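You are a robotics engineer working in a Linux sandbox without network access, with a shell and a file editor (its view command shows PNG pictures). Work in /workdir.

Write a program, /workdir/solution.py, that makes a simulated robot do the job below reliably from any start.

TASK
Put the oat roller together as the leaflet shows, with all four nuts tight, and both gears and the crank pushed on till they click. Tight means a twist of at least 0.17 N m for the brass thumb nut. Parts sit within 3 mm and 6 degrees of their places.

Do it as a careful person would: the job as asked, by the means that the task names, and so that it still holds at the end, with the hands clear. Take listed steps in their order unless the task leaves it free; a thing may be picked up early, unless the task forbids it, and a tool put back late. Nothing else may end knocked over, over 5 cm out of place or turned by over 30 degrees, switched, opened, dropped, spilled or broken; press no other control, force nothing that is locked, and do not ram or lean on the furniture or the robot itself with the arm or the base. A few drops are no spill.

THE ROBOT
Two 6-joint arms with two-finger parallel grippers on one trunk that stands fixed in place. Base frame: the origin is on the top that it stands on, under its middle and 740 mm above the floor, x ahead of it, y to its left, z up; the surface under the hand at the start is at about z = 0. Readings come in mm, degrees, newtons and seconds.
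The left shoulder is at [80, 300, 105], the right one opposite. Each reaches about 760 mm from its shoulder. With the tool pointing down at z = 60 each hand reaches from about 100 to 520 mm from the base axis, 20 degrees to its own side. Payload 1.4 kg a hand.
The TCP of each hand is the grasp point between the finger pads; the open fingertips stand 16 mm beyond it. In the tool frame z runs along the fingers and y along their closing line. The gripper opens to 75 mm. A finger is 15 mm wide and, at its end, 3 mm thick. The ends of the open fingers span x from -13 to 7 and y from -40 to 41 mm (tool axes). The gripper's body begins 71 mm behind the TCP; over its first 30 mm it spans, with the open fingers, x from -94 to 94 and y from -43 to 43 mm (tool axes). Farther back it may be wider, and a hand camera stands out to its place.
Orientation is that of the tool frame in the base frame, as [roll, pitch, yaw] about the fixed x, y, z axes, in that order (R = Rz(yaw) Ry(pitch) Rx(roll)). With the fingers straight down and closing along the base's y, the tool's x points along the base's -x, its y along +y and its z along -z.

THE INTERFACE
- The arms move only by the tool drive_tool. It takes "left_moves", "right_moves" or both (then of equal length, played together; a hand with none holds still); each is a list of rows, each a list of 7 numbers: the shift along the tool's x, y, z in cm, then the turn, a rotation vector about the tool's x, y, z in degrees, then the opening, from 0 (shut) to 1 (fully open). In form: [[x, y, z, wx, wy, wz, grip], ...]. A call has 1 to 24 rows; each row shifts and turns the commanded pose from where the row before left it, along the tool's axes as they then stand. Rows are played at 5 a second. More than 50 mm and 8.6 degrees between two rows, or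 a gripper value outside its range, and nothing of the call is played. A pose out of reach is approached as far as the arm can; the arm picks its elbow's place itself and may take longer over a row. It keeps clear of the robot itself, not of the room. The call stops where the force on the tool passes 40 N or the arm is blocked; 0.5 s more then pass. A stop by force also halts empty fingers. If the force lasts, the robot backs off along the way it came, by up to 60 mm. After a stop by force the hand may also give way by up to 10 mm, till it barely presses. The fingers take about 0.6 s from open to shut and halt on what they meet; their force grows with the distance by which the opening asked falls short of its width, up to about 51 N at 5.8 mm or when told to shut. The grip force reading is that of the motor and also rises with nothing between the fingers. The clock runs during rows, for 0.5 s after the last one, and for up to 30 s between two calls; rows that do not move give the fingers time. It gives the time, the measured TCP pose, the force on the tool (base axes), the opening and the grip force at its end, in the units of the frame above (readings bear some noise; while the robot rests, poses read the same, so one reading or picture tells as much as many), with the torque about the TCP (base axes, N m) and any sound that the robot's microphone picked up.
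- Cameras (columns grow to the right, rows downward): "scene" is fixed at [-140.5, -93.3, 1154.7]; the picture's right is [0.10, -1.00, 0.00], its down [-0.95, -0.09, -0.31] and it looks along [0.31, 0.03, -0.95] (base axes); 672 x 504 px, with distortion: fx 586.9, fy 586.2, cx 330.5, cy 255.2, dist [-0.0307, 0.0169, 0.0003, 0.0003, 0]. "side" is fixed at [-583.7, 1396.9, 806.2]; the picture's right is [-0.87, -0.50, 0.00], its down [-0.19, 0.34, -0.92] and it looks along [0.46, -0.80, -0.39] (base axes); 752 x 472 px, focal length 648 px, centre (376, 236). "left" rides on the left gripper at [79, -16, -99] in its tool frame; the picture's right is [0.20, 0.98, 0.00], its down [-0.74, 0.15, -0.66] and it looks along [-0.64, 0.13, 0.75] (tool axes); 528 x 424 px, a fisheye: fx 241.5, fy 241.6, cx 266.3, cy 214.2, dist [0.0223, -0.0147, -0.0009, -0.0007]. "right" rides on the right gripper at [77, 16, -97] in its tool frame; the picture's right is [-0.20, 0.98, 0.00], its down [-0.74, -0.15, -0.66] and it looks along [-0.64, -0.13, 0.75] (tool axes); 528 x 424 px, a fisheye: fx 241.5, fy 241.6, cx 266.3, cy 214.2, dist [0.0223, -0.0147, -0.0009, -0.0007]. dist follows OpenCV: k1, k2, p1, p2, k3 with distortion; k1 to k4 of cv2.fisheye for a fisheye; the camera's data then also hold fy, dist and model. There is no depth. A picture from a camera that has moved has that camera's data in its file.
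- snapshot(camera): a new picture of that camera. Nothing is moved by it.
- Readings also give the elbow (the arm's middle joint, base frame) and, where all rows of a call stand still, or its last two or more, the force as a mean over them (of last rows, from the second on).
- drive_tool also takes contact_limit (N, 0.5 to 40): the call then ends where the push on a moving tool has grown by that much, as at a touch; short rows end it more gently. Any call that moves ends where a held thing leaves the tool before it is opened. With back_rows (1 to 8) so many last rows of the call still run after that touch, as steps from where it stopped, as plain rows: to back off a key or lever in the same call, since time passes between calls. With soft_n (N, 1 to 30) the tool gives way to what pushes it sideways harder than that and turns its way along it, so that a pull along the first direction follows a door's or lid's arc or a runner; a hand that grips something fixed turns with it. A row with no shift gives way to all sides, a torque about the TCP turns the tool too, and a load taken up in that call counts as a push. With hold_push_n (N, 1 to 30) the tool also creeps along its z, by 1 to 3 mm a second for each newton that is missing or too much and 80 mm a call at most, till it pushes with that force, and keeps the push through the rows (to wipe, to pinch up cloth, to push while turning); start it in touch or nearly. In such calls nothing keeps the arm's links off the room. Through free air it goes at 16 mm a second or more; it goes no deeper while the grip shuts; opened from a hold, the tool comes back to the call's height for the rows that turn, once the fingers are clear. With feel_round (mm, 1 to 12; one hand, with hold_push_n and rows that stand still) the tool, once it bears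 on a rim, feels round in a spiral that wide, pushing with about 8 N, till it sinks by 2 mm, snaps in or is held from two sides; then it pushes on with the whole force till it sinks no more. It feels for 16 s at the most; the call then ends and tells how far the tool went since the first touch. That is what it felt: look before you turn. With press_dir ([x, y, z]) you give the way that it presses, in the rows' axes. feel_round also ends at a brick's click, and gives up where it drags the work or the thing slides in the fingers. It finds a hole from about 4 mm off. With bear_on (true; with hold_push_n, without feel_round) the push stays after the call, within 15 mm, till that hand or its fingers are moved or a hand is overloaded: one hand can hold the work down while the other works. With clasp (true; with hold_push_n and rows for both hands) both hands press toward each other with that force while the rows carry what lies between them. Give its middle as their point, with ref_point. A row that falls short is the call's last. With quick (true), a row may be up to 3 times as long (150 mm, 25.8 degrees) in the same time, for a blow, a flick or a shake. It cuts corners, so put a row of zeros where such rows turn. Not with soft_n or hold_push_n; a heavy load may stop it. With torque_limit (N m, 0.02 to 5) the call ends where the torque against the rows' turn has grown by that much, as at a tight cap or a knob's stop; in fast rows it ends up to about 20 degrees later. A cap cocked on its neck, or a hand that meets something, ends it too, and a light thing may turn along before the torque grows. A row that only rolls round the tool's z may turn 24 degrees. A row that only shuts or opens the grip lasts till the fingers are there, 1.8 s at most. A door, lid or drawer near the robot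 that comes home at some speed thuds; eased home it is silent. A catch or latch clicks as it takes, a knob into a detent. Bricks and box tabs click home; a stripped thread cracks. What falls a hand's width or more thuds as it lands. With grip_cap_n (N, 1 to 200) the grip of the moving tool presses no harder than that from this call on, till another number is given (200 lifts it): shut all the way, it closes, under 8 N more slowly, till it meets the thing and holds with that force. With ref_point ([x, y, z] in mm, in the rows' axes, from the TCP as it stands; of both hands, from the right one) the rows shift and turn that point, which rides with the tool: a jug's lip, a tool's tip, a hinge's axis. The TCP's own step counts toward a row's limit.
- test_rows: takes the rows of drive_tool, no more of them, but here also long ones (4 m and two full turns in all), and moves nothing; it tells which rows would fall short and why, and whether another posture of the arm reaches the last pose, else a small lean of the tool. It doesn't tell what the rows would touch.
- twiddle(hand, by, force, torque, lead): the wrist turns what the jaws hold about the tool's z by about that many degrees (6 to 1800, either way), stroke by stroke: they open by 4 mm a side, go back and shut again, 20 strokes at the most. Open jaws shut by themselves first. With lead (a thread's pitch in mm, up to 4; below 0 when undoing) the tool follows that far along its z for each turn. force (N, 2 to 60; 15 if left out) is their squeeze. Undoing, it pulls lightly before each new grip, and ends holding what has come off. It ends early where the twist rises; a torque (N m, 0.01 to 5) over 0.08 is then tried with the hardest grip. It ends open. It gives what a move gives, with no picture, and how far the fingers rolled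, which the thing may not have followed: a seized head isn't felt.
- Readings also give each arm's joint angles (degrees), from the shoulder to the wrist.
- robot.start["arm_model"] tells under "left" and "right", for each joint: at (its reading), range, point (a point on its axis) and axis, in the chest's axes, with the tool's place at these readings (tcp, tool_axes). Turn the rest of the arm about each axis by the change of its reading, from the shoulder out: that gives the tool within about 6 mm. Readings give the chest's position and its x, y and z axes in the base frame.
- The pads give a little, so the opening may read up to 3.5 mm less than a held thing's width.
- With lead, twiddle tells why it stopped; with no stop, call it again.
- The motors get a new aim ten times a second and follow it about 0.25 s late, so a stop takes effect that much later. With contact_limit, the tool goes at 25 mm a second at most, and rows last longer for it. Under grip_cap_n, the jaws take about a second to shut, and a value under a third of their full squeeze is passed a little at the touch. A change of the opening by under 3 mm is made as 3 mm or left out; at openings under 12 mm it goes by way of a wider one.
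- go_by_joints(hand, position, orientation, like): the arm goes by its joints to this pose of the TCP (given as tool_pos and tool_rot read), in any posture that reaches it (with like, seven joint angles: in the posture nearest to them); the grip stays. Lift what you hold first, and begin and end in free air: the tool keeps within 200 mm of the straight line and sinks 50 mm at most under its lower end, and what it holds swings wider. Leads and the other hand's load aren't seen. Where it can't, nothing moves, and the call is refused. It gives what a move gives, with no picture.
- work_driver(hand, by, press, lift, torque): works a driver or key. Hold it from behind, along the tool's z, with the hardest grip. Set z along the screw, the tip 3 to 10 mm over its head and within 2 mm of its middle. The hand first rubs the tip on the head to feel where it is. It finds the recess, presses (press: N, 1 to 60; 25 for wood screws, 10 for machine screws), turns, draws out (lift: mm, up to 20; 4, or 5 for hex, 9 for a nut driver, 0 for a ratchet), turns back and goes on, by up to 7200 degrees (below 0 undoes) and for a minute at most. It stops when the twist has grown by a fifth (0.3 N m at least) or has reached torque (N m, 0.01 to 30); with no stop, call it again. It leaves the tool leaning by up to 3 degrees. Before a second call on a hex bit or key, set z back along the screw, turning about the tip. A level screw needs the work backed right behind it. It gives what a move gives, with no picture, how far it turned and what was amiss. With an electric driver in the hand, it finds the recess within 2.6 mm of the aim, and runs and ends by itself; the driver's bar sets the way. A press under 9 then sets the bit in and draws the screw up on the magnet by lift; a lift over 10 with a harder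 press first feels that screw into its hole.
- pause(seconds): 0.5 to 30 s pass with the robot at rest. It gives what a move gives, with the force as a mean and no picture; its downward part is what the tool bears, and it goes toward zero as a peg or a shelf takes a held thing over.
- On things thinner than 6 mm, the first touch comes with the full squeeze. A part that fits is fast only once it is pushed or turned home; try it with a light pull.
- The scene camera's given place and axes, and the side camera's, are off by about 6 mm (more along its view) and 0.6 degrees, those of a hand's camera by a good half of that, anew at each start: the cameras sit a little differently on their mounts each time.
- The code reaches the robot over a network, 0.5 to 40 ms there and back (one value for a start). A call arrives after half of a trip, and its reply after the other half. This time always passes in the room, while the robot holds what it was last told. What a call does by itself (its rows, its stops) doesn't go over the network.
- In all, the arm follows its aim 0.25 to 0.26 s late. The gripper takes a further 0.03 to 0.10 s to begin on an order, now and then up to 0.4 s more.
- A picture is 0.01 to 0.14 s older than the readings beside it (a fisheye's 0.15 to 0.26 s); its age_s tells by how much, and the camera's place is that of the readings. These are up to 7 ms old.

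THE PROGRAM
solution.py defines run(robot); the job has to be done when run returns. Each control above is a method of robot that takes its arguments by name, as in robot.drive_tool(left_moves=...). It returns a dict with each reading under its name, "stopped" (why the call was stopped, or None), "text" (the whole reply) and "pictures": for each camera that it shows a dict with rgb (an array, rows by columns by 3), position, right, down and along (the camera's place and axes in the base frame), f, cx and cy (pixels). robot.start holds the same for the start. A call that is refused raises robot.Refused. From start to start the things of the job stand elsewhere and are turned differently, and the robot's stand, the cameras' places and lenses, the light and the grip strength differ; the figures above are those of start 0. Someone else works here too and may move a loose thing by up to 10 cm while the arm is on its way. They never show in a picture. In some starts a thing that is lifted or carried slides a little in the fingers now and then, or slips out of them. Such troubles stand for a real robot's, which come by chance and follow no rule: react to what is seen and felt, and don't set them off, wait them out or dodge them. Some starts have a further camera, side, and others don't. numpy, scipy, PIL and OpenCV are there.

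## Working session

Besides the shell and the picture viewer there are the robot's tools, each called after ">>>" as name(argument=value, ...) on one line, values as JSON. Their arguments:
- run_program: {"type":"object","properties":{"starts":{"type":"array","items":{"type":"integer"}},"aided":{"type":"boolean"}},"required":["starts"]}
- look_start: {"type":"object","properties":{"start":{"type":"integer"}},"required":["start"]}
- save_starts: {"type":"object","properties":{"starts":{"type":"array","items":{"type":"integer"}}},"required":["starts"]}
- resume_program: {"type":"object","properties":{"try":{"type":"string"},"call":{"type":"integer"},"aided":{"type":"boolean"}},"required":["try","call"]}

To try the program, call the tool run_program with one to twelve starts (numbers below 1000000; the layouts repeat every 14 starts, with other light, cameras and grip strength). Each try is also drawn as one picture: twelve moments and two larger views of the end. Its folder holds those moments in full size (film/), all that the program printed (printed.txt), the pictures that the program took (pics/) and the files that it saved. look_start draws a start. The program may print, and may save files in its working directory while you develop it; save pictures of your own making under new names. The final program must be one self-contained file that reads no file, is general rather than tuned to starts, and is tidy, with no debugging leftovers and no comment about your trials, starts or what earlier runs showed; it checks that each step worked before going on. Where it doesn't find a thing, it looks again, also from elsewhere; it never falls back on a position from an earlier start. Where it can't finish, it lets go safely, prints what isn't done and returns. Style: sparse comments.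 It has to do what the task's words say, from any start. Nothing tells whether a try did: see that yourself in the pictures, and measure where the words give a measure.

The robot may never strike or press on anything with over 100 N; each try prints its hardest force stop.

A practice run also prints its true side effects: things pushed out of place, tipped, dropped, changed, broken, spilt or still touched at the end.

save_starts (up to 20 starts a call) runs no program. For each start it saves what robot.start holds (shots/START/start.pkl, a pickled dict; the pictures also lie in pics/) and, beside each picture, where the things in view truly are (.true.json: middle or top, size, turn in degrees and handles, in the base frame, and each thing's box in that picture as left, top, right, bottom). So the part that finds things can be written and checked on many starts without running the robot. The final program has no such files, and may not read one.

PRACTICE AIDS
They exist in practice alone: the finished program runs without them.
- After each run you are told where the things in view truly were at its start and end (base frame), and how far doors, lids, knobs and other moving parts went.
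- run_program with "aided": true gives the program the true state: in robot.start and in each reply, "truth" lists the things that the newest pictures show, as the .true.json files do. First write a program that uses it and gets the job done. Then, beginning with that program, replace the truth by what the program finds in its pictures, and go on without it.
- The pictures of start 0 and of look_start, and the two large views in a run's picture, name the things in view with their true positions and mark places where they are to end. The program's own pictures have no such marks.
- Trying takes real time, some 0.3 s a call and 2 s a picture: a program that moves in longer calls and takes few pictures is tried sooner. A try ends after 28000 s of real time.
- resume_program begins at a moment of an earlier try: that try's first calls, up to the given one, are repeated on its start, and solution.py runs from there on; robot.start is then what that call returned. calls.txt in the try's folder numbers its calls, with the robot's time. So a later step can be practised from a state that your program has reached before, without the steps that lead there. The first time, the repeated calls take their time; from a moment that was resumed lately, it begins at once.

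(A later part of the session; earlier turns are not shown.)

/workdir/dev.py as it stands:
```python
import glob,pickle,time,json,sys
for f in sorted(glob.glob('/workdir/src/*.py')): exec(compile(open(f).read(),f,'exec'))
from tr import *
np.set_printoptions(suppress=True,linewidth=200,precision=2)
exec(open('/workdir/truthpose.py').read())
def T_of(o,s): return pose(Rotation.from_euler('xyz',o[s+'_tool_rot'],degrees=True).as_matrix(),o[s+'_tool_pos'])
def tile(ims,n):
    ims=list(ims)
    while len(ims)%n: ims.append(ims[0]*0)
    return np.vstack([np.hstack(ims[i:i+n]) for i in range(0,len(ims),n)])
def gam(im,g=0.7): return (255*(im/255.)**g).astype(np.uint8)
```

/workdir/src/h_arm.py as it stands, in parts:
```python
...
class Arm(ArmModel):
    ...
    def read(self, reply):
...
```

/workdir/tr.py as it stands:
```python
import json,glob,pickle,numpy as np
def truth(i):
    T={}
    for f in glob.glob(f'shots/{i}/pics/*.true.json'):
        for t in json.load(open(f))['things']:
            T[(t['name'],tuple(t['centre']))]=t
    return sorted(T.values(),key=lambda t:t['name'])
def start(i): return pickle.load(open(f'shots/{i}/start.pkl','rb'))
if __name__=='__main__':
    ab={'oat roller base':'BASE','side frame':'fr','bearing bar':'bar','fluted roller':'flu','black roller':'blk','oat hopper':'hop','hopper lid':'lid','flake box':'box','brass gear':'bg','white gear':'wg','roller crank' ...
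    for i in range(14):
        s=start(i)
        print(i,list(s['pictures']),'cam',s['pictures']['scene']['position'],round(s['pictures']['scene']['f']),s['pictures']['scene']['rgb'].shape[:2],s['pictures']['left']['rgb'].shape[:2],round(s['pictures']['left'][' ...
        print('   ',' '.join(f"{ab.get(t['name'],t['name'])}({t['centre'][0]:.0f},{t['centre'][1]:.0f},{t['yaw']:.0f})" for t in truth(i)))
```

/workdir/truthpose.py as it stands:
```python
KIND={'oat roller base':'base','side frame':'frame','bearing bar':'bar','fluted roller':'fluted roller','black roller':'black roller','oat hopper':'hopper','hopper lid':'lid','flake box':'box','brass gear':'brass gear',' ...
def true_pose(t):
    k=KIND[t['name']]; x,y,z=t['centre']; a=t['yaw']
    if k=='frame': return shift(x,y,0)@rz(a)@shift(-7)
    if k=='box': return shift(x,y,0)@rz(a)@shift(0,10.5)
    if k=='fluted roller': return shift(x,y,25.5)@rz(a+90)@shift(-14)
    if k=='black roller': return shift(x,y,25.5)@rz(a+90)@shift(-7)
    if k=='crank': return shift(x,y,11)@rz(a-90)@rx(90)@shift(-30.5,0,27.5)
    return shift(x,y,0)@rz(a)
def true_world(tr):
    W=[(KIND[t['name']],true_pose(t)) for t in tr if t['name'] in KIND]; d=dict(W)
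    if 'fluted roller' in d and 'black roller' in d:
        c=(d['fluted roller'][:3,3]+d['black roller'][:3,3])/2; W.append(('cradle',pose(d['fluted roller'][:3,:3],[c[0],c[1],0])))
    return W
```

>>> run_program(starts=[28,29,30,33,34,35,36,37,38,39,40,41], aided=true)

```text
start 28: the program ran to its end; ended at 43 s after 23 calls; force stops 0; side effects: none; picture: runs/021_start28/film.png
truly, at the start (base frame, mm): oat roller base middle [205.0, -101.0, 62.0], turned 3.0 degrees; side frame middle [300.0, 202.0, 41.0], turned -70.0 degrees; bearing bar middle [394.0, 218.0, 11.0], turned -4.0 degrees; side frame middle [124.0, 23.0, 41.0], turned 73.0 degrees; bearing bar middle [230.0, 408.0, 11.0], turned -134.0 degrees; fluted roller middle [275.0, -310.0, 26.0], turned -169.0 degrees; black roller middle [333.0, -292.0, 26.0], turned -169.0 degrees; oat hopper middle [429.0, -135.0, 38.0], turned 166.0 degrees; hopper lid middle [290.0, -485.0, 17.0], turned -42.0 degrees; flake box middle [473.0, 33.0, 20.0], turned -166.0 degrees; brass gear middle [190.0, -245.0, 6.0], turned 75.0 degrees; white gear middle [477.0, -321.0, 6.0], turned 146.0 degrees; roller crank middle [127.0, -444.0, 11.0], turned 2.0 degrees; brass thumb nut middle [343.0, 98.0, 8.0], turned 111.0 degrees; brass thumb nut middle [253.0, 102.0, 8.0], turned 91.0 degrees; brass thumb nut middle [256.0, 324.0, 8.0], turned 29.0 degrees
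truly, at the end (base frame, mm): oat roller base middle [205.0, -101.0, 62.0], turned 3.0 degrees; side frame middle [300.0, 202.0, 41.0], turned -70.0 degrees; bearing bar middle [394.0, 218.0, 11.0], turned -4.0 degrees; side frame middle [124.0, 23.0, 41.0], turned 73.0 degrees; bearing bar middle [230.0, 408.0, 11.0], turned -134.0 degrees; fluted roller middle [275.0, -310.0, 26.0], turned -169.0 degrees; black roller middle [333.0, -292.0, 26.0], turned -169.0 degrees; oat hopper middle [429.0, -135.0, 38.0], turned 166.0 degrees; hopper lid middle [290.0, -485.0, 17.0], turned -42.0 degrees; flake box middle [473.0, 33.0, 20.0], turned -166.0 degrees; brass gear middle [190.0, -245.0, 6.0], turned 75.0 degrees; white gear middle [477.0, -321.0, 6.0], turned 146.0 degrees; roller crank middle [127.0, -444.0, 11.0], turned 2.0 degrees; brass thumb nut middle [343.0, 98.0, 8.0], turned 111.0 degrees; brass thumb nut middle [253.0, 102.0, 8.0], turned 91.0 degrees; brass thumb nut middle [256.0, 324.0, 8.0], turned 29.0 degrees

start 29: the program ran to its end; ended at 43 s after 23 calls; force stops 0; side effects: none; picture: runs/021_start29/film.png
truly, at the start (base frame, mm): oat roller base middle [343.0, 227.0, 62.0], turned -125.0 degrees; side frame middle [523.0, 149.0, 41.0], turned -133.0 degrees; bearing bar middle [589.0, 205.0, 11.0], turned 48.0 degrees; side frame middle [653.0, 359.0, 41.0], turned -40.0 degrees; bearing bar middle [304.0, 498.0, 11.0], turned 7.0 degrees; fluted roller middle [112.0, 68.0, 26.0], turned 131.0 degrees; black roller middle [157.0, 27.0, 26.0], turned 131.0 degrees; oat hopper middle [334.0, -85.0, 38.0], turned 122.0 degrees; hopper lid middle [215.0, -257.0, 17.0], turned -114.0 degrees; flake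 box middle [454.0, 33.0, 20.0], turned 172.0 degrees; brass gear middle [51.0, 91.0, 6.0], turned -161.0 degrees; white gear middle [-56.0, -104.0, 6.0], turned 1.0 degrees; roller crank middle [51.0, -141.0, 11.0], turned -37.0 degrees; brass thumb nut middle [585.0, 423.0, 8.0], turned 36.0 degrees; brass thumb nut middle [681.0, 239.0, 8.0], turned -45.0 degrees; brass thumb nut middle [387.0, 394.0, 8.0], turned 23.0 degrees
truly, at the end (base frame, mm): oat roller base middle [343.0, 227.0, 62.0], turned -125.0 degrees; side frame middle [523.0, 149.0, 41.0], turned -133.0 degrees; bearing bar middle [589.0, 205.0, 11.0], turned 48.0 degrees; side frame middle [653.0, 359.0, 41.0], turned -40.0 degrees; bearing bar middle [304.0, 498.0, 11.0], turned 7.0 degrees; fluted roller middle [112.0, 68.0, 26.0], turned 131.0 degrees; black roller middle [157.0, 27.0, 26.0], turned 131.0 degrees; oat hopper middle [334.0, -85.0, 38.0], turned 122.0 degrees; hopper lid middle [215.0, -257.0, 17.0], turned -114.0 degrees; flake box middle [454.0, 33.0, 20.0], turned 172.0 degrees; brass gear middle [51.0, 91.0, 6.0], turned -161.0 degrees; white gear middle [-56.0, -104.0, 6.0], turned 1.0 degrees; roller crank middle [51.0, -141.0, 11.0], turned -37.0 degrees; brass thumb nut middle [585.0, 423.0, 8.0], turned 36.0 degrees; brass thumb nut middle [681.0, 239.0, 8.0], turned -45.0 degrees; brass thumb nut middle [387.0, 394.0, 8.0], turned 23.0 degrees

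start 30: the program ran to its end; ended at 43 s after 23 calls; force stops 0; side effects: none; picture: runs/021_start30/film.png
truly, at the start (base frame, mm): oat roller base middle [230.0, -333.0, 62.0], turned -63.0 degrees; side frame middle [411.0, -301.0, 41.0], turned 164.0 degrees; bearing bar middle [491.0, 61.0, 11.0], turned -33.0 degrees; side frame middle [162.0, -134.0, 41.0], turned 101.0 degrees; bearing bar middle [190.0, -7.0, 11.0], turned -65.0 degrees; fluted roller middle [274.0, -544.0, 26.0], turned 172.0 degrees; black roller middle [334.0, -545.0, 26.0], turned 172.0 degrees; oat hopper middle [528.0, -543.0, 38.0], turned 63.0 degrees; hopper lid middle [464.0, -728.0, 17.0], turned 178.0 degrees; flake box middle [448.0, -84.0, 20.0], turned 50.0 degrees; brass gear middle [54.0, -605.0, 6.0], turned -77.0 degrees; white gear middle [103.0, -523.0, 6.0], turned -141.0 degrees; roller crank middle [206.0, -777.0, 11.0], turned 5.0 degrees; brass thumb nut middle [300.0, -186.0, 8.0], turned -15.0 degrees; brass thumb nut middle [330.0, -20.0, 8.0], turned 141.0 degrees; brass thumb nut middle [157.0, 86.0, 8.0], turned 179.0 degrees
truly, at the end (base frame, mm): oat roller base middle [230.0, -333.0, 62.0], turned -63.0 degrees; side frame middle [411.0, -301.0, 41.0], turned 164.0 degrees; bearing bar middle [491.0, 61.0, 11.0], turned -33.0 degrees; side frame middle [162.0, -134.0, 41.0], turned 101.0 degrees; bearing bar middle [190.0, -7.0, 11.0], turned -65.0 degrees; fluted roller middle [274.0, -544.0, 26.0], turned 172.0 degrees; black roller middle [334.0, -545.0, 26.0], turned 172.0 degrees; oat hopper middle [528.0, -543.0, 38.0], turned 63.0 degrees; hopper lid middle [464.0, -728.0, 17.0], turned 178.0 degrees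; flake box middle [448.0, -84.0, 20.0], turned 50.0 degrees; brass gear middle [54.0, -605.0, 6.0], turned -77.0 degrees; white gear middle [103.0, -523.0, 6.0], turned -141.0 degrees; roller crank middle [206.0, -777.0, 11.0], turned 5.0 degrees; brass thumb nut middle [300.0, -186.0, 8.0], turned -15.0 degrees; brass thumb nut middle [330.0, -20.0, 8.0], turned 141.0 degrees; brass thumb nut middle [157.0, 86.0, 8.0], turned 179.0 degrees

start 33: the program ran to its end; ended at 44 s after 23 calls; force stops 0; side effects: none; picture: runs/021_start33/film.png
truly, at the start (base frame, mm): oat roller base middle [322.0, -45.0, 62.0], turned -84.0 degrees; side frame middle [128.0, -88.0, 41.0], turned -92.0 degrees; bearing bar middle [193.0, 460.0, 11.0], turned 100.0 degrees; side frame middle [495.0, 232.0, 41.0], turned -171.0 degrees; bearing bar middle [375.0, 371.0, 11.0], turned 146.0 degrees; fluted roller middle [283.0, -274.0, 26.0], turned -146.0 degrees; black roller middle [329.0, -235.0, 26.0], turned -146.0 degrees; oat hopper middle [513.0, -103.0, 38.0], turned 162.0 degrees; hopper lid middle [477.0, -357.0, 17.0], turned -170.0 degrees; flake box middle [328.0, 190.0, 20.0], turned -1.0 degrees; brass gear middle [95.0, -161.0, 6.0], turned 26.0 degrees; white gear middle [309.0, -497.0, 6.0], turned 122.0 degrees; roller crank middle [173.0, -416.0, 11.0], turned 16.0 degrees; brass thumb nut middle [254.0, 171.0, 8.0], turned -136.0 degrees; brass thumb nut middle [129.0, 36.0, 8.0], turned 114.0 degrees; brass thumb nut middle [518.0, 418.0, 8.0], turned -179.0 degrees
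truly, at the end (base frame, mm): oat roller base middle [322.0, -45.0, 62.0], turned -84.0 degrees; side frame middle [128.0, -88.0, 41.0], turned -92.0 degrees; bearing bar middle [193.0, 460.0, 11.0], turned 100.0 degrees; side frame middle [495.0, 232.0, 41.0], turned -171.0 degrees; bearing bar middle [375.0, 371.0, 11.0], turned 146.0 degrees; fluted roller middle [283.0, -274.0, 26.0], turned -146.0 degrees; black roller middle [329.0, -235.0, 26.0], turned -146.0 degrees; oat hopper middle [513.0, -103.0, 38.0], turned 162.0 degrees; hopper lid middle [477.0, -357.0, 17.0], turned -170.0 degrees; flake box middle [328.0, 190.0, 20.0], turned -1.0 degrees; brass gear middle [95.0, -161.0, 6.0], turned 26.0 degrees; white gear middle [309.0, -497.0, 6.0], turned 122.0 degrees; roller crank middle [173.0, -416.0, 11.0], turned 16.0 degrees; brass thumb nut middle [254.0, 171.0, 8.0], turned -136.0 degrees; brass thumb nut middle [129.0, 36.0, 8.0], turned 114.0 degrees; brass thumb nut middle [518.0, 418.0, 8.0], turned -179.0 degrees

start 34: the program ran to its end; ended at 43 s after 23 calls; force stops 0; side effects: none; picture: runs/021_start34/film.png
truly, at the start (base frame, mm): oat roller base middle [347.0, -382.0, 62.0], turned 145.0 degrees; side frame middle [396.0, -151.0, 41.0], turned 142.0 degrees; bearing bar middle [50.0, -97.0, 11.0], turned 106.0 degrees; side frame middle [134.0, 136.0, 41.0], turned 122.0 degrees; bearing bar middle [281.0, -95.0, 11.0], turned 38.0 degrees; fluted roller middle [459.0, -535.0, 26.0], turned -152.0 degrees; black roller middle [509.0, -501.0, 26.0], turned -152.0 degrees; oat hopper middle [466.0, -270.0, 38.0], turned -63.0 degrees; hopper lid middle [815.0, -265.0, 17.0], turned -179.0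 degrees; flake box middle [370.0, 47.0, 20.0], turned -168.0 degrees; brass gear middle [557.0, -342.0, 6.0], turned 120.0 degrees; white gear middle [695.0, -644.0, 6.0], turned -35.0 degrees; roller crank middle [642.0, -552.0, 11.0], turned 40.0 degrees; brass thumb nut middle [130.0, -52.0, 8.0], turned 90.0 degrees; brass thumb nut middle [287.0, -238.0, 8.0], turned -80.0 degrees; brass thumb nut middle [231.0, 122.0, 8.0], turned 95.0 degrees
truly, at the end (base frame, mm): oat roller base middle [347.0, -382.0, 62.0], turned 145.0 degrees; side frame middle [396.0, -151.0, 41.0], turned 142.0 degrees; bearing bar middle [50.0, -97.0, 11.0], turned 106.0 degrees; side frame middle [134.0, 136.0, 41.0], turned 122.0 degrees; bearing bar middle [281.0, -95.0, 11.0], turned 38.0 degrees; fluted roller middle [459.0, -535.0, 26.0], turned -152.0 degrees; black roller middle [509.0, -501.0, 26.0], turned -152.0 degrees; oat hopper middle [466.0, -270.0, 38.0], turned -63.0 degrees; hopper lid middle [815.0, -265.0, 17.0], turned -179.0 degrees; flake box middle [370.0, 47.0, 20.0], turned -168.0 degrees; brass gear middle [557.0, -342.0, 6.0], turned 120.0 degrees; white gear middle [695.0, -644.0, 6.0], turned -35.0 degrees; roller crank middle [642.0, -552.0, 11.0], turned 40.0 degrees; brass thumb nut middle [130.0, -52.0, 8.0], turned 90.0 degrees; brass thumb nut middle [287.0, -238.0, 8.0], turned -80.0 degrees; brass thumb nut middle [231.0, 122.0, 8.0], turned 95.0 degrees

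start 35: the program ran to its end; ended at 44 s after 23 calls; force stops 0; side effects: none; picture: runs/021_start35/film.png
truly, at the start (base frame, mm): oat roller base middle [703.0, -115.0, 62.0], turned 42.0 degrees; side frame middle [320.0, -213.0, 41.0], turned -88.0 degrees; bearing bar middle [345.0, 214.0, 11.0], turned -18.0 degrees; side frame middle [148.0, 1.0, 41.0], turned -143.0 degrees; bearing bar middle [-65.0, 127.0, 11.0], turned 33.0 degrees; fluted roller middle [557.0, -321.0, 26.0], turned -112.0 degrees; black roller middle [573.0, -262.0, 26.0], turned -112.0 degrees; oat hopper middle [424.0, -101.0, 38.0], turned 121.0 degrees; hopper lid middle [693.0, -438.0, 17.0], turned -46.0 degrees; flake box middle [449.0, 107.0, 20.0], turned -144.0 degrees; brass gear middle [456.0, -215.0, 6.0], turned -83.0 degrees; white gear middle [357.0, -358.0, 6.0], turned -174.0 degrees; roller crank middle [573.0, -528.0, 11.0], turned 38.0 degrees; brass thumb nut middle [114.0, -108.0, 8.0], turned 134.0 degrees; brass thumb nut middle [235.0, -122.0, 8.0], turned 141.0 degrees; brass thumb nut middle [323.0, -55.0, 8.0], turned 141.0 degrees
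truly, at the end (base frame, mm): oat roller base middle [703.0, -115.0, 62.0], turned 42.0 degrees; side frame middle [320.0, -213.0, 41.0], turned -88.0 degrees; bearing bar middle [345.0, 214.0, 11.0], turned -18.0 degrees; side frame middle [148.0, 1.0, 41.0], turned -143.0 degrees; bearing bar middle [-65.0, 127.0, 11.0], turned 33.0 degrees; fluted roller middle [557.0, -321.0, 26.0], turned -112.0 degrees; black roller middle [573.0, -262.0, 26.0], turned -112.0 degrees; oat hopper middle [424.0, -101.0, 38.0], turned 121.0 degrees; hopper lid middle [693.0, -438.0, 17.0], turned -46.0 degrees; flake box middle [449.0, 107.0, 20.0], turned -144.0 degrees; brass gear middle [456.0, -215.0, 6.0], turned -83.0 degrees; white gear middle [357.0, -358.0, 6.0], turned -174.0 degrees; roller crank middle [573.0, -528.0, 11.0], turned 38.0 degrees; brass thumb nut middle [114.0, -108.0, 8.0], turned 134.0 degrees; brass thumb nut middle [235.0, -122.0, 8.0], turned 141.0 degrees; brass thumb nut middle [323.0, -55.0, 8.0], turned 141.0 degrees

start 36: the program ran to its end; ended at 43 s after 23 calls; force stops 0; side effects: none; picture: runs/021_start36/film.png
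truly, at the start (base frame, mm): oat roller base middle [239.0, -421.0, 62.0], turned 168.0 degrees; side frame middle [372.0, -182.0, 41.0], turned -29.0 degrees; bearing bar middle [163.0, 77.0, 11.0], turned -17.0 degrees; side frame middle [149.0, -104.0, 41.0], turned -29.0 degrees; bearing bar middle [92.0, -44.0, 11.0], turned -20.0 degrees; fluted roller middle [408.0, -536.0, 26.0], turned -155.0 degrees; black roller middle [459.0, -504.0, 26.0], turned -155.0 degrees; oat hopper middle [543.0, -381.0, 38.0], turned -31.0 degrees; hopper lid middle [664.0, -296.0, 17.0], turned -108.0 degrees; flake box middle [292.0, -3.0, 20.0], turned 162.0 degrees; brass gear middle [776.0, -459.0, 6.0], turned -163.0 degrees; white gear middle [721.0, -414.0, 6.0], turned 162.0 degrees; roller crank middle [693.0, -569.0, 11.0], turned 33.0 degrees; brass thumb nut middle [189.0, -164.0, 8.0], turned 86.0 degrees; brass thumb nut middle [53.0, 60.0, 8.0], turned 52.0 degrees; brass thumb nut middle [303.0, -122.0, 8.0], turned 143.0 degrees
truly, at the end (base frame, mm): oat roller base middle [239.0, -421.0, 62.0], turned 168.0 degrees; side frame middle [372.0, -182.0, 41.0], turned -29.0 degrees; bearing bar middle [163.0, 77.0, 11.0], turned -17.0 degrees; side frame middle [149.0, -104.0, 41.0], turned -29.0 degrees; bearing bar middle [92.0, -44.0, 11.0], turned -20.0 degrees; fluted roller middle [408.0, -536.0, 26.0], turned -155.0 degrees; black roller middle [459.0, -504.0, 26.0], turned -155.0 degrees; oat hopper middle [543.0, -381.0, 38.0], turned -31.0 degrees; hopper lid middle [664.0, -296.0, 17.0], turned -108.0 degrees; flake box middle [292.0, -3.0, 20.0], turned 162.0 degrees; brass gear middle [776.0, -459.0, 6.0], turned -163.0 degrees; white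 gear middle [721.0, -414.0, 6.0], turned 162.0 degrees; roller crank middle [693.0, -569.0, 11.0], turned 33.0 degrees; brass thumb nut middle [189.0, -164.0, 8.0], turned 86.0 degrees; brass thumb nut middle [53.0, 60.0, 8.0], turned 52.0 degrees; brass thumb nut middle [303.0, -122.0, 8.0], turned 143.0 degrees

start 37: the program ran to its end; ended at 44 s after 23 calls; force stops 0; side effects: none; picture: runs/021_start37/film.png
truly, at the start (base frame, mm): oat roller base middle [326.0, -174.0, 62.0], turned 47.0 degrees; side frame middle [182.0, -135.0, 41.0], turned 143.0 degrees; bearing bar middle [111.0, 118.0, 11.0], turned 112.0 degrees; side frame middle [152.0, 21.0, 41.0], turned 99.0 degrees; bearing bar middle [-33.0, 142.0, 11.0], turned 92.0 degrees; fluted roller middle [496.0, -417.0, 26.0], turned -102.0 degrees; black roller middle [501.0, -357.0, 26.0], turned -102.0 degrees; oat hopper middle [586.0, -119.0, 38.0], turned 56.0 degrees; hopper lid middle [696.0, -259.0, 17.0], turned -120.0 degrees; flake box middle [470.0, -24.0, 20.0], turned 129.0 degrees; brass gear middle [399.0, -307.0, 6.0], turned 88.0 degrees; white gear middle [511.0, -211.0, 6.0], turned 2.0 degrees; roller crank middle [720.0, -446.0, 11.0], turned 10.0 degrees; brass thumb nut middle [348.0, 155.0, 8.0], turned 108.0 degrees; brass thumb nut middle [261.0, 263.0, 8.0], turned 36.0 degrees; brass thumb nut middle [348.0, 57.0, 8.0], turned -180.0 degrees
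truly, at the end (base frame, mm): oat roller base middle [326.0, -174.0, 62.0], turned 47.0 degrees; side frame middle [182.0, -135.0, 41.0], turned 143.0 degrees; bearing bar middle [111.0, 118.0, 11.0], turned 112.0 degrees; side frame middle [152.0, 21.0, 41.0], turned 99.0 degrees; bearing bar middle [-33.0, 142.0, 11.0], turned 92.0 degrees; fluted roller middle [496.0, -417.0, 26.0], turned -102.0 degrees; black roller middle [501.0, -357.0, 26.0], turned -102.0 degrees; oat hopper middle [586.0, -119.0, 38.0], turned 56.0 degrees; hopper lid middle [696.0, -259.0, 17.0], turned -120.0 degrees; flake box middle [470.0, -24.0, 20.0], turned 129.0 degrees; brass gear middle [399.0, -307.0, 6.0], turned 88.0 degrees; white gear middle [511.0, -211.0, 6.0], turned 2.0 degrees; roller crank middle [720.0, -446.0, 11.0], turned 10.0 degrees; brass thumb nut middle [348.0, 155.0, 8.0], turned 108.0 degrees; brass thumb nut middle [261.0, 263.0, 8.0], turned 36.0 degrees; brass thumb nut middle [348.0, 57.0, 8.0], turned -180.0 degrees

start 38: the program ran to its end; ended at 43 s after 23 calls; force stops 0; side effects: none; picture: runs/021_start38/film.png
truly, at the start (base frame, mm): oat roller base middle [481.0, -222.0, 62.0], turned -42.0 degrees; side frame middle [162.0, -246.0, 41.0], turned 44.0 degrees; bearing bar middle [347.0, -368.0, 11.0], turned -92.0 degrees; side frame middle [169.0, 202.0, 41.0], turned 89.0 degrees; bearing bar middle [328.0, 71.0, 11.0], turned -56.0 degrees; fluted roller middle [607.0, -400.0, 26.0], turned -114.0 degrees; black roller middle [625.0, -342.0, 26.0], turned -114.0 degrees; oat hopper middle [566.0, -74.0, 38.0], turned -57.0 degrees; hopper lid middle [824.0, -309.0, 17.0], turned -35.0 degrees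; flake box middle [395.0, -34.0, 20.0], turned 43.0 degrees; brass gear middle [501.0, -407.0, 6.0], turned 44.0 degrees; white gear middle [377.0, -534.0, 6.0], turned -149.0 degrees; roller crank middle [676.0, -565.0, 11.0], turned 46.0 degrees; brass thumb nut middle [227.0, -47.0, 8.0], turned -180.0 degrees; brass thumb nut middle [477.0, 42.0, 8.0], turned -54.0 degrees; brass thumb nut middle [302.0, -296.0, 8.0], turned 174.0 degrees
truly, at the end (base frame, mm): oat roller base middle [481.0, -222.0, 62.0], turned -42.0 degrees; side frame middle [162.0, -246.0, 41.0], turned 44.0 degrees; bearing bar middle [347.0, -368.0, 11.0], turned -92.0 degrees; side frame middle [169.0, 202.0, 41.0], turned 89.0 degrees; bearing bar middle [328.0, 71.0, 11.0], turned -56.0 degrees; fluted roller middle [607.0, -400.0, 26.0], turned -114.0 degrees; black roller middle [625.0, -342.0, 26.0], turned -114.0 degrees; oat hopper middle [566.0, -74.0, 38.0], turned -57.0 degrees; hopper lid middle [824.0, -309.0, 17.0], turned -35.0 degrees; flake box middle [395.0, -34.0, 20.0], turned 43.0 degrees; brass gear middle [501.0, -407.0, 6.0], turned 44.0 degrees; white gear middle [377.0, -534.0, 6.0], turned -149.0 degrees; roller crank middle [676.0, -565.0, 11.0], turned 46.0 degrees; brass thumb nut middle [227.0, -47.0, 8.0], turned -180.0 degrees; brass thumb nut middle [477.0, 42.0, 8.0], turned -54.0 degrees; brass thumb nut middle [302.0, -296.0, 8.0], turned 174.0 degrees

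start 39: the program ran to its end; ended at 43 s after 23 calls; force stops 0; side effects: none; picture: runs/021_start39/film.png
truly, at the start (base frame, mm): oat roller base middle [288.0, -434.0, 62.0], turned -157.0 degrees; side frame middle [160.0, -213.0, 41.0], turned -40.0 degrees; bearing bar middle [139.0, 52.0, 11.0], turned -107.0 degrees; side frame middle [97.0, -120.0, 41.0], turned -113.0 degrees; bearing bar middle [298.0, -128.0, 11.0], turned -89.0 degrees; fluted roller middle [427.0, -568.0, 26.0], turned -162.0 degrees; black roller middle [482.0, -542.0, 26.0], turned -162.0 degrees; oat hopper middle [694.0, -324.0, 38.0], turned -145.0 degrees; hopper lid middle [764.0, -534.0, 17.0], turned 108.0 degrees; flake box middle [453.0, -271.0, 20.0], turned 108.0 degrees; brass gear middle [532.0, -408.0, 6.0], turned 120.0 degrees; white gear middle [701.0, -676.0, 6.0], turned -70.0 degrees; roller crank middle [552.0, -639.0, 11.0], turned 34.0 degrees; brass thumb nut middle [19.0, 120.0, 8.0], turned -29.0 degrees; brass thumb nut middle [399.0, -20.0, 8.0], turned -35.0 degrees; brass thumb nut middle [292.0, 122.0, 8.0], turned -176.0 degrees
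truly, at the end (base frame, mm): oat roller base middle [288.0, -434.0, 62.0], turned -157.0 degrees; side frame middle [160.0, -213.0, 41.0], turned -40.0 degrees; bearing bar middle [139.0, 52.0, 11.0], turned -107.0 degrees; side frame middle [97.0, -120.0, 41.0], turned -113.0 degrees; bearing bar middle [298.0, -128.0, 11.0], turned -89.0 degrees; fluted roller middle [427.0, -568.0, 26.0], turned -162.0 degrees; black roller middle [482.0, -542.0, 26.0], turned -162.0 degrees; oat hopper middle [694.0, -324.0, 38.0], turned -145.0 degrees; hopper lid middle [764.0, -534.0, 17.0], turned 108.0 degrees; flake box middle [453.0, -271.0, 20.0], turned 108.0 degrees; brass gear middle [532.0, -408.0, 6.0], turned 120.0 degrees; white gear middle [701.0, -676.0, 6.0], turned -70.0 degrees; roller crank middle [552.0, -639.0, 11.0], turned 34.0 degrees; brass thumb nut middle [19.0, 120.0, 8.0], turned -29.0 degrees; brass thumb nut middle [399.0, -20.0, 8.0], turned -35.0 degrees; brass thumb nut middle [292.0, 122.0, 8.0], turned -176.0 degrees

start 40: the program ran to its end; ended at 43 s after 23 calls; force stops 0; side effects: none; picture: runs/021_start40/film.png
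truly, at the start (base frame, mm): oat roller base middle [338.0, -169.0, 62.0], turned -45.0 degrees; side frame middle [171.0, -228.0, 41.0], turned -54.0 degrees; bearing bar middle [-34.0, 127.0, 11.0], turned 62.0 degrees; side frame middle [223.0, -15.0, 41.0], turned -97.0 degrees; bearing bar middle [315.0, 139.0, 11.0], turned 18.0 degrees; fluted roller middle [493.0, -412.0, 26.0], turned -106.0 degrees; black roller middle [502.0, -352.0, 26.0], turned -106.0 degrees; oat hopper middle [295.0, -383.0, 38.0], turned -138.0 degrees; hopper lid middle [767.0, -161.0, 17.0], turned -80.0 degrees; flake box middle [501.0, -120.0, 20.0], turned 25.0 degrees; brass gear middle [789.0, -500.0, 6.0], turned -153.0 degrees; white gear middle [772.0, -384.0, 6.0], turned 108.0 degrees; roller crank middle [619.0, -583.0, 11.0], turned 52.0 degrees; brass thumb nut middle [129.0, 226.0, 8.0], turned -2.0 degrees; brass thumb nut middle [170.0, 116.0, 8.0], turned -143.0 degrees; brass thumb nut middle [421.0, 26.0, 8.0], turned -109.0 degrees
truly, at the end (base frame, mm): oat roller base middle [338.0, -169.0, 62.0], turned -45.0 degrees; side frame middle [171.0, -228.0, 41.0], turned -54.0 degrees; bearing bar middle [-34.0, 127.0, 11.0], turned 62.0 degrees; side frame middle [223.0, -15.0, 41.0], turned -97.0 degrees; bearing bar middle [315.0, 139.0, 11.0], turned 18.0 degrees; fluted roller middle [493.0, -412.0, 26.0], turned -106.0 degrees; black roller middle [502.0, -352.0, 26.0], turned -106.0 degrees; oat hopper middle [295.0, -383.0, 38.0], turned -138.0 degrees; hopper lid middle [767.0, -161.0, 17.0], turned -80.0 degrees; flake box middle [501.0, -120.0, 20.0], turned 25.0 degrees; brass gear middle [789.0, -500.0, 6.0], turned -153.0 degrees; white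 gear middle [772.0, -384.0, 6.0], turned 108.0 degrees; roller crank middle [619.0, -583.0, 11.0], turned 52.0 degrees; brass thumb nut middle [129.0, 226.0, 8.0], turned -2.0 degrees; brass thumb nut middle [170.0, 116.0, 8.0], turned -143.0 degrees; brass thumb nut middle [421.0, 26.0, 8.0], turned -109.0 degrees

start 41: the program ran to its end; ended at 43 s after 23 calls; force stops 0; side effects: none; picture: runs/021_start41/film.png
truly, at the start (base frame, mm): oat roller base middle [498.0, -59.0, 62.0], turned 46.0 degrees; side frame middle [263.0, -83.0, 41.0], turned -118.0 degrees; bearing bar middle [269.0, -317.0, 11.0], turned -127.0 degrees; side frame middle [119.0, -17.0, 41.0], turned -48.0 degrees; bearing bar middle [89.0, 105.0, 11.0], turned 144.0 degrees; fluted roller middle [455.0, -325.0, 26.0], turned -118.0 degrees; black roller middle [477.0, -269.0, 26.0], turned -118.0 degrees; oat hopper middle [684.0, -110.0, 38.0], turned 40.0 degrees; hopper lid middle [742.0, -273.0, 17.0], turned 1.0 degrees; flake box middle [389.0, 45.0, 20.0], turned 142.0 degrees; brass gear middle [555.0, -212.0, 6.0], turned 144.0 degrees; white gear middle [323.0, -260.0, 6.0], turned -14.0 degrees; roller crank middle [760.0, -437.0, 11.0], turned 54.0 degrees; brass thumb nut middle [166.0, -163.0, 8.0], turned -11.0 degrees; brass thumb nut middle [188.0, 325.0, 8.0], turned 95.0 degrees; brass thumb nut middle [189.0, 65.0, 8.0], turned 16.0 degrees
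truly, at the end (base frame, mm): oat roller base middle [498.0, -59.0, 62.0], turned 46.0 degrees; side frame middle [263.0, -83.0, 41.0], turned -118.0 degrees; bearing bar middle [269.0, -317.0, 11.0], turned -127.0 degrees; side frame middle [119.0, -17.0, 41.0], turned -48.0 degrees; bearing bar middle [89.0, 105.0, 11.0], turned 144.0 degrees; fluted roller middle [455.0, -325.0, 26.0], turned -118.0 degrees; black roller middle [477.0, -269.0, 26.0], turned -118.0 degrees; oat hopper middle [684.0, -110.0, 38.0], turned 40.0 degrees; hopper lid middle [742.0, -273.0, 17.0], turned 1.0 degrees; flake box middle [389.0, 45.0, 20.0], turned 142.0 degrees; brass gear middle [555.0, -212.0, 6.0], turned 144.0 degrees; white gear middle [323.0, -260.0, 6.0], turned -14.0 degrees; roller crank middle [760.0, -437.0, 11.0], turned 54.0 degrees; brass thumb nut middle [166.0, -163.0, 8.0], turned -11.0 degrees; brass thumb nut middle [188.0, 325.0, 8.0], turned 95.0 degrees; brass thumb nut middle [189.0, 65.0, 8.0], turned 16.0 degrees
```

```bash
cd /workdir; tail -qn1 runs/021_*/log.txt; ls -la --time-style=full-iso runs/021_*/log.txt; du -sh runs; df -h /workdir | tail -1
```

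```text
23 48 end
23 51 end
23 47 end
23 55 end
23 55 end
23 48 end
23 54 end
23 54 end
23 53 end
23 51 end
23 46 end
23 53 end
-rw-r--r-- 1 agent agent 10 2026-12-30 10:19:09.710036893 +0000 runs/021_start28/log.txt
-rw-r--r-- 1 agent agent 10 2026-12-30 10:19:24.779795766 +0000 runs/021_start29/log.txt
-rw-r--r-- 1 agent agent 10 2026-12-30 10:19:09.275063618 +0000 runs/021_start30/log.txt
-rw-r--r-- 1 agent agent 10 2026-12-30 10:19:49.140211053 +0000 runs/021_start33/log.txt
-rw-r--r-- 1 agent agent 10 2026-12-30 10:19:46.772670669 +0000 runs/021_start34/log.txt
-rw-r--r-- 1 agent agent 10 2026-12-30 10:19:09.937797677 +0000 runs/021_start35/log.txt
-rw-r--r-- 1 agent agent 10 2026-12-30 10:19:29.872313153 +0000 runs/021_start36/log.txt
-rw-r--r-- 1 agent agent 10 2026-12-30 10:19:29.873909297 +0000 runs/021_start37/log.txt
-rw-r--r-- 1 agent agent 10 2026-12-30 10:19:47.993868983 +0000 runs/021_start38/log.txt
-rw-r--r-- 1 agent agent 10 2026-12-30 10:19:26.193900940 +0000 runs/021_start39/log.txt
-rw-r--r-- 1 agent agent 10 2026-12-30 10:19:08.442329303 +0000 runs/021_start40/log.txt
-rw-r--r-- 1 agent agent 10 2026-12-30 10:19:45.606656718 +0000 runs/021_start41/log.txt
656M	runs
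/dev/vda        252G  2.2G   79G   3% /
```

```bash
cd /workdir; cat > /tmp/s.py <<'E'
exec(open('dev.py').read())
for n in sys.argv[1:]:
    S=pickle.load(open('runs/021_start%s/shots.pkl'%n,'rb'))
    cv2.imwrite('/tmp/v%s.jpg'%n,tile([cv2.resize(s['pic']['rgb'][...,::-1],(528,424)) for s in S[1:]][:9],3))
E
python3 /tmp/s.py 35 29
```

```text
(no output)
```

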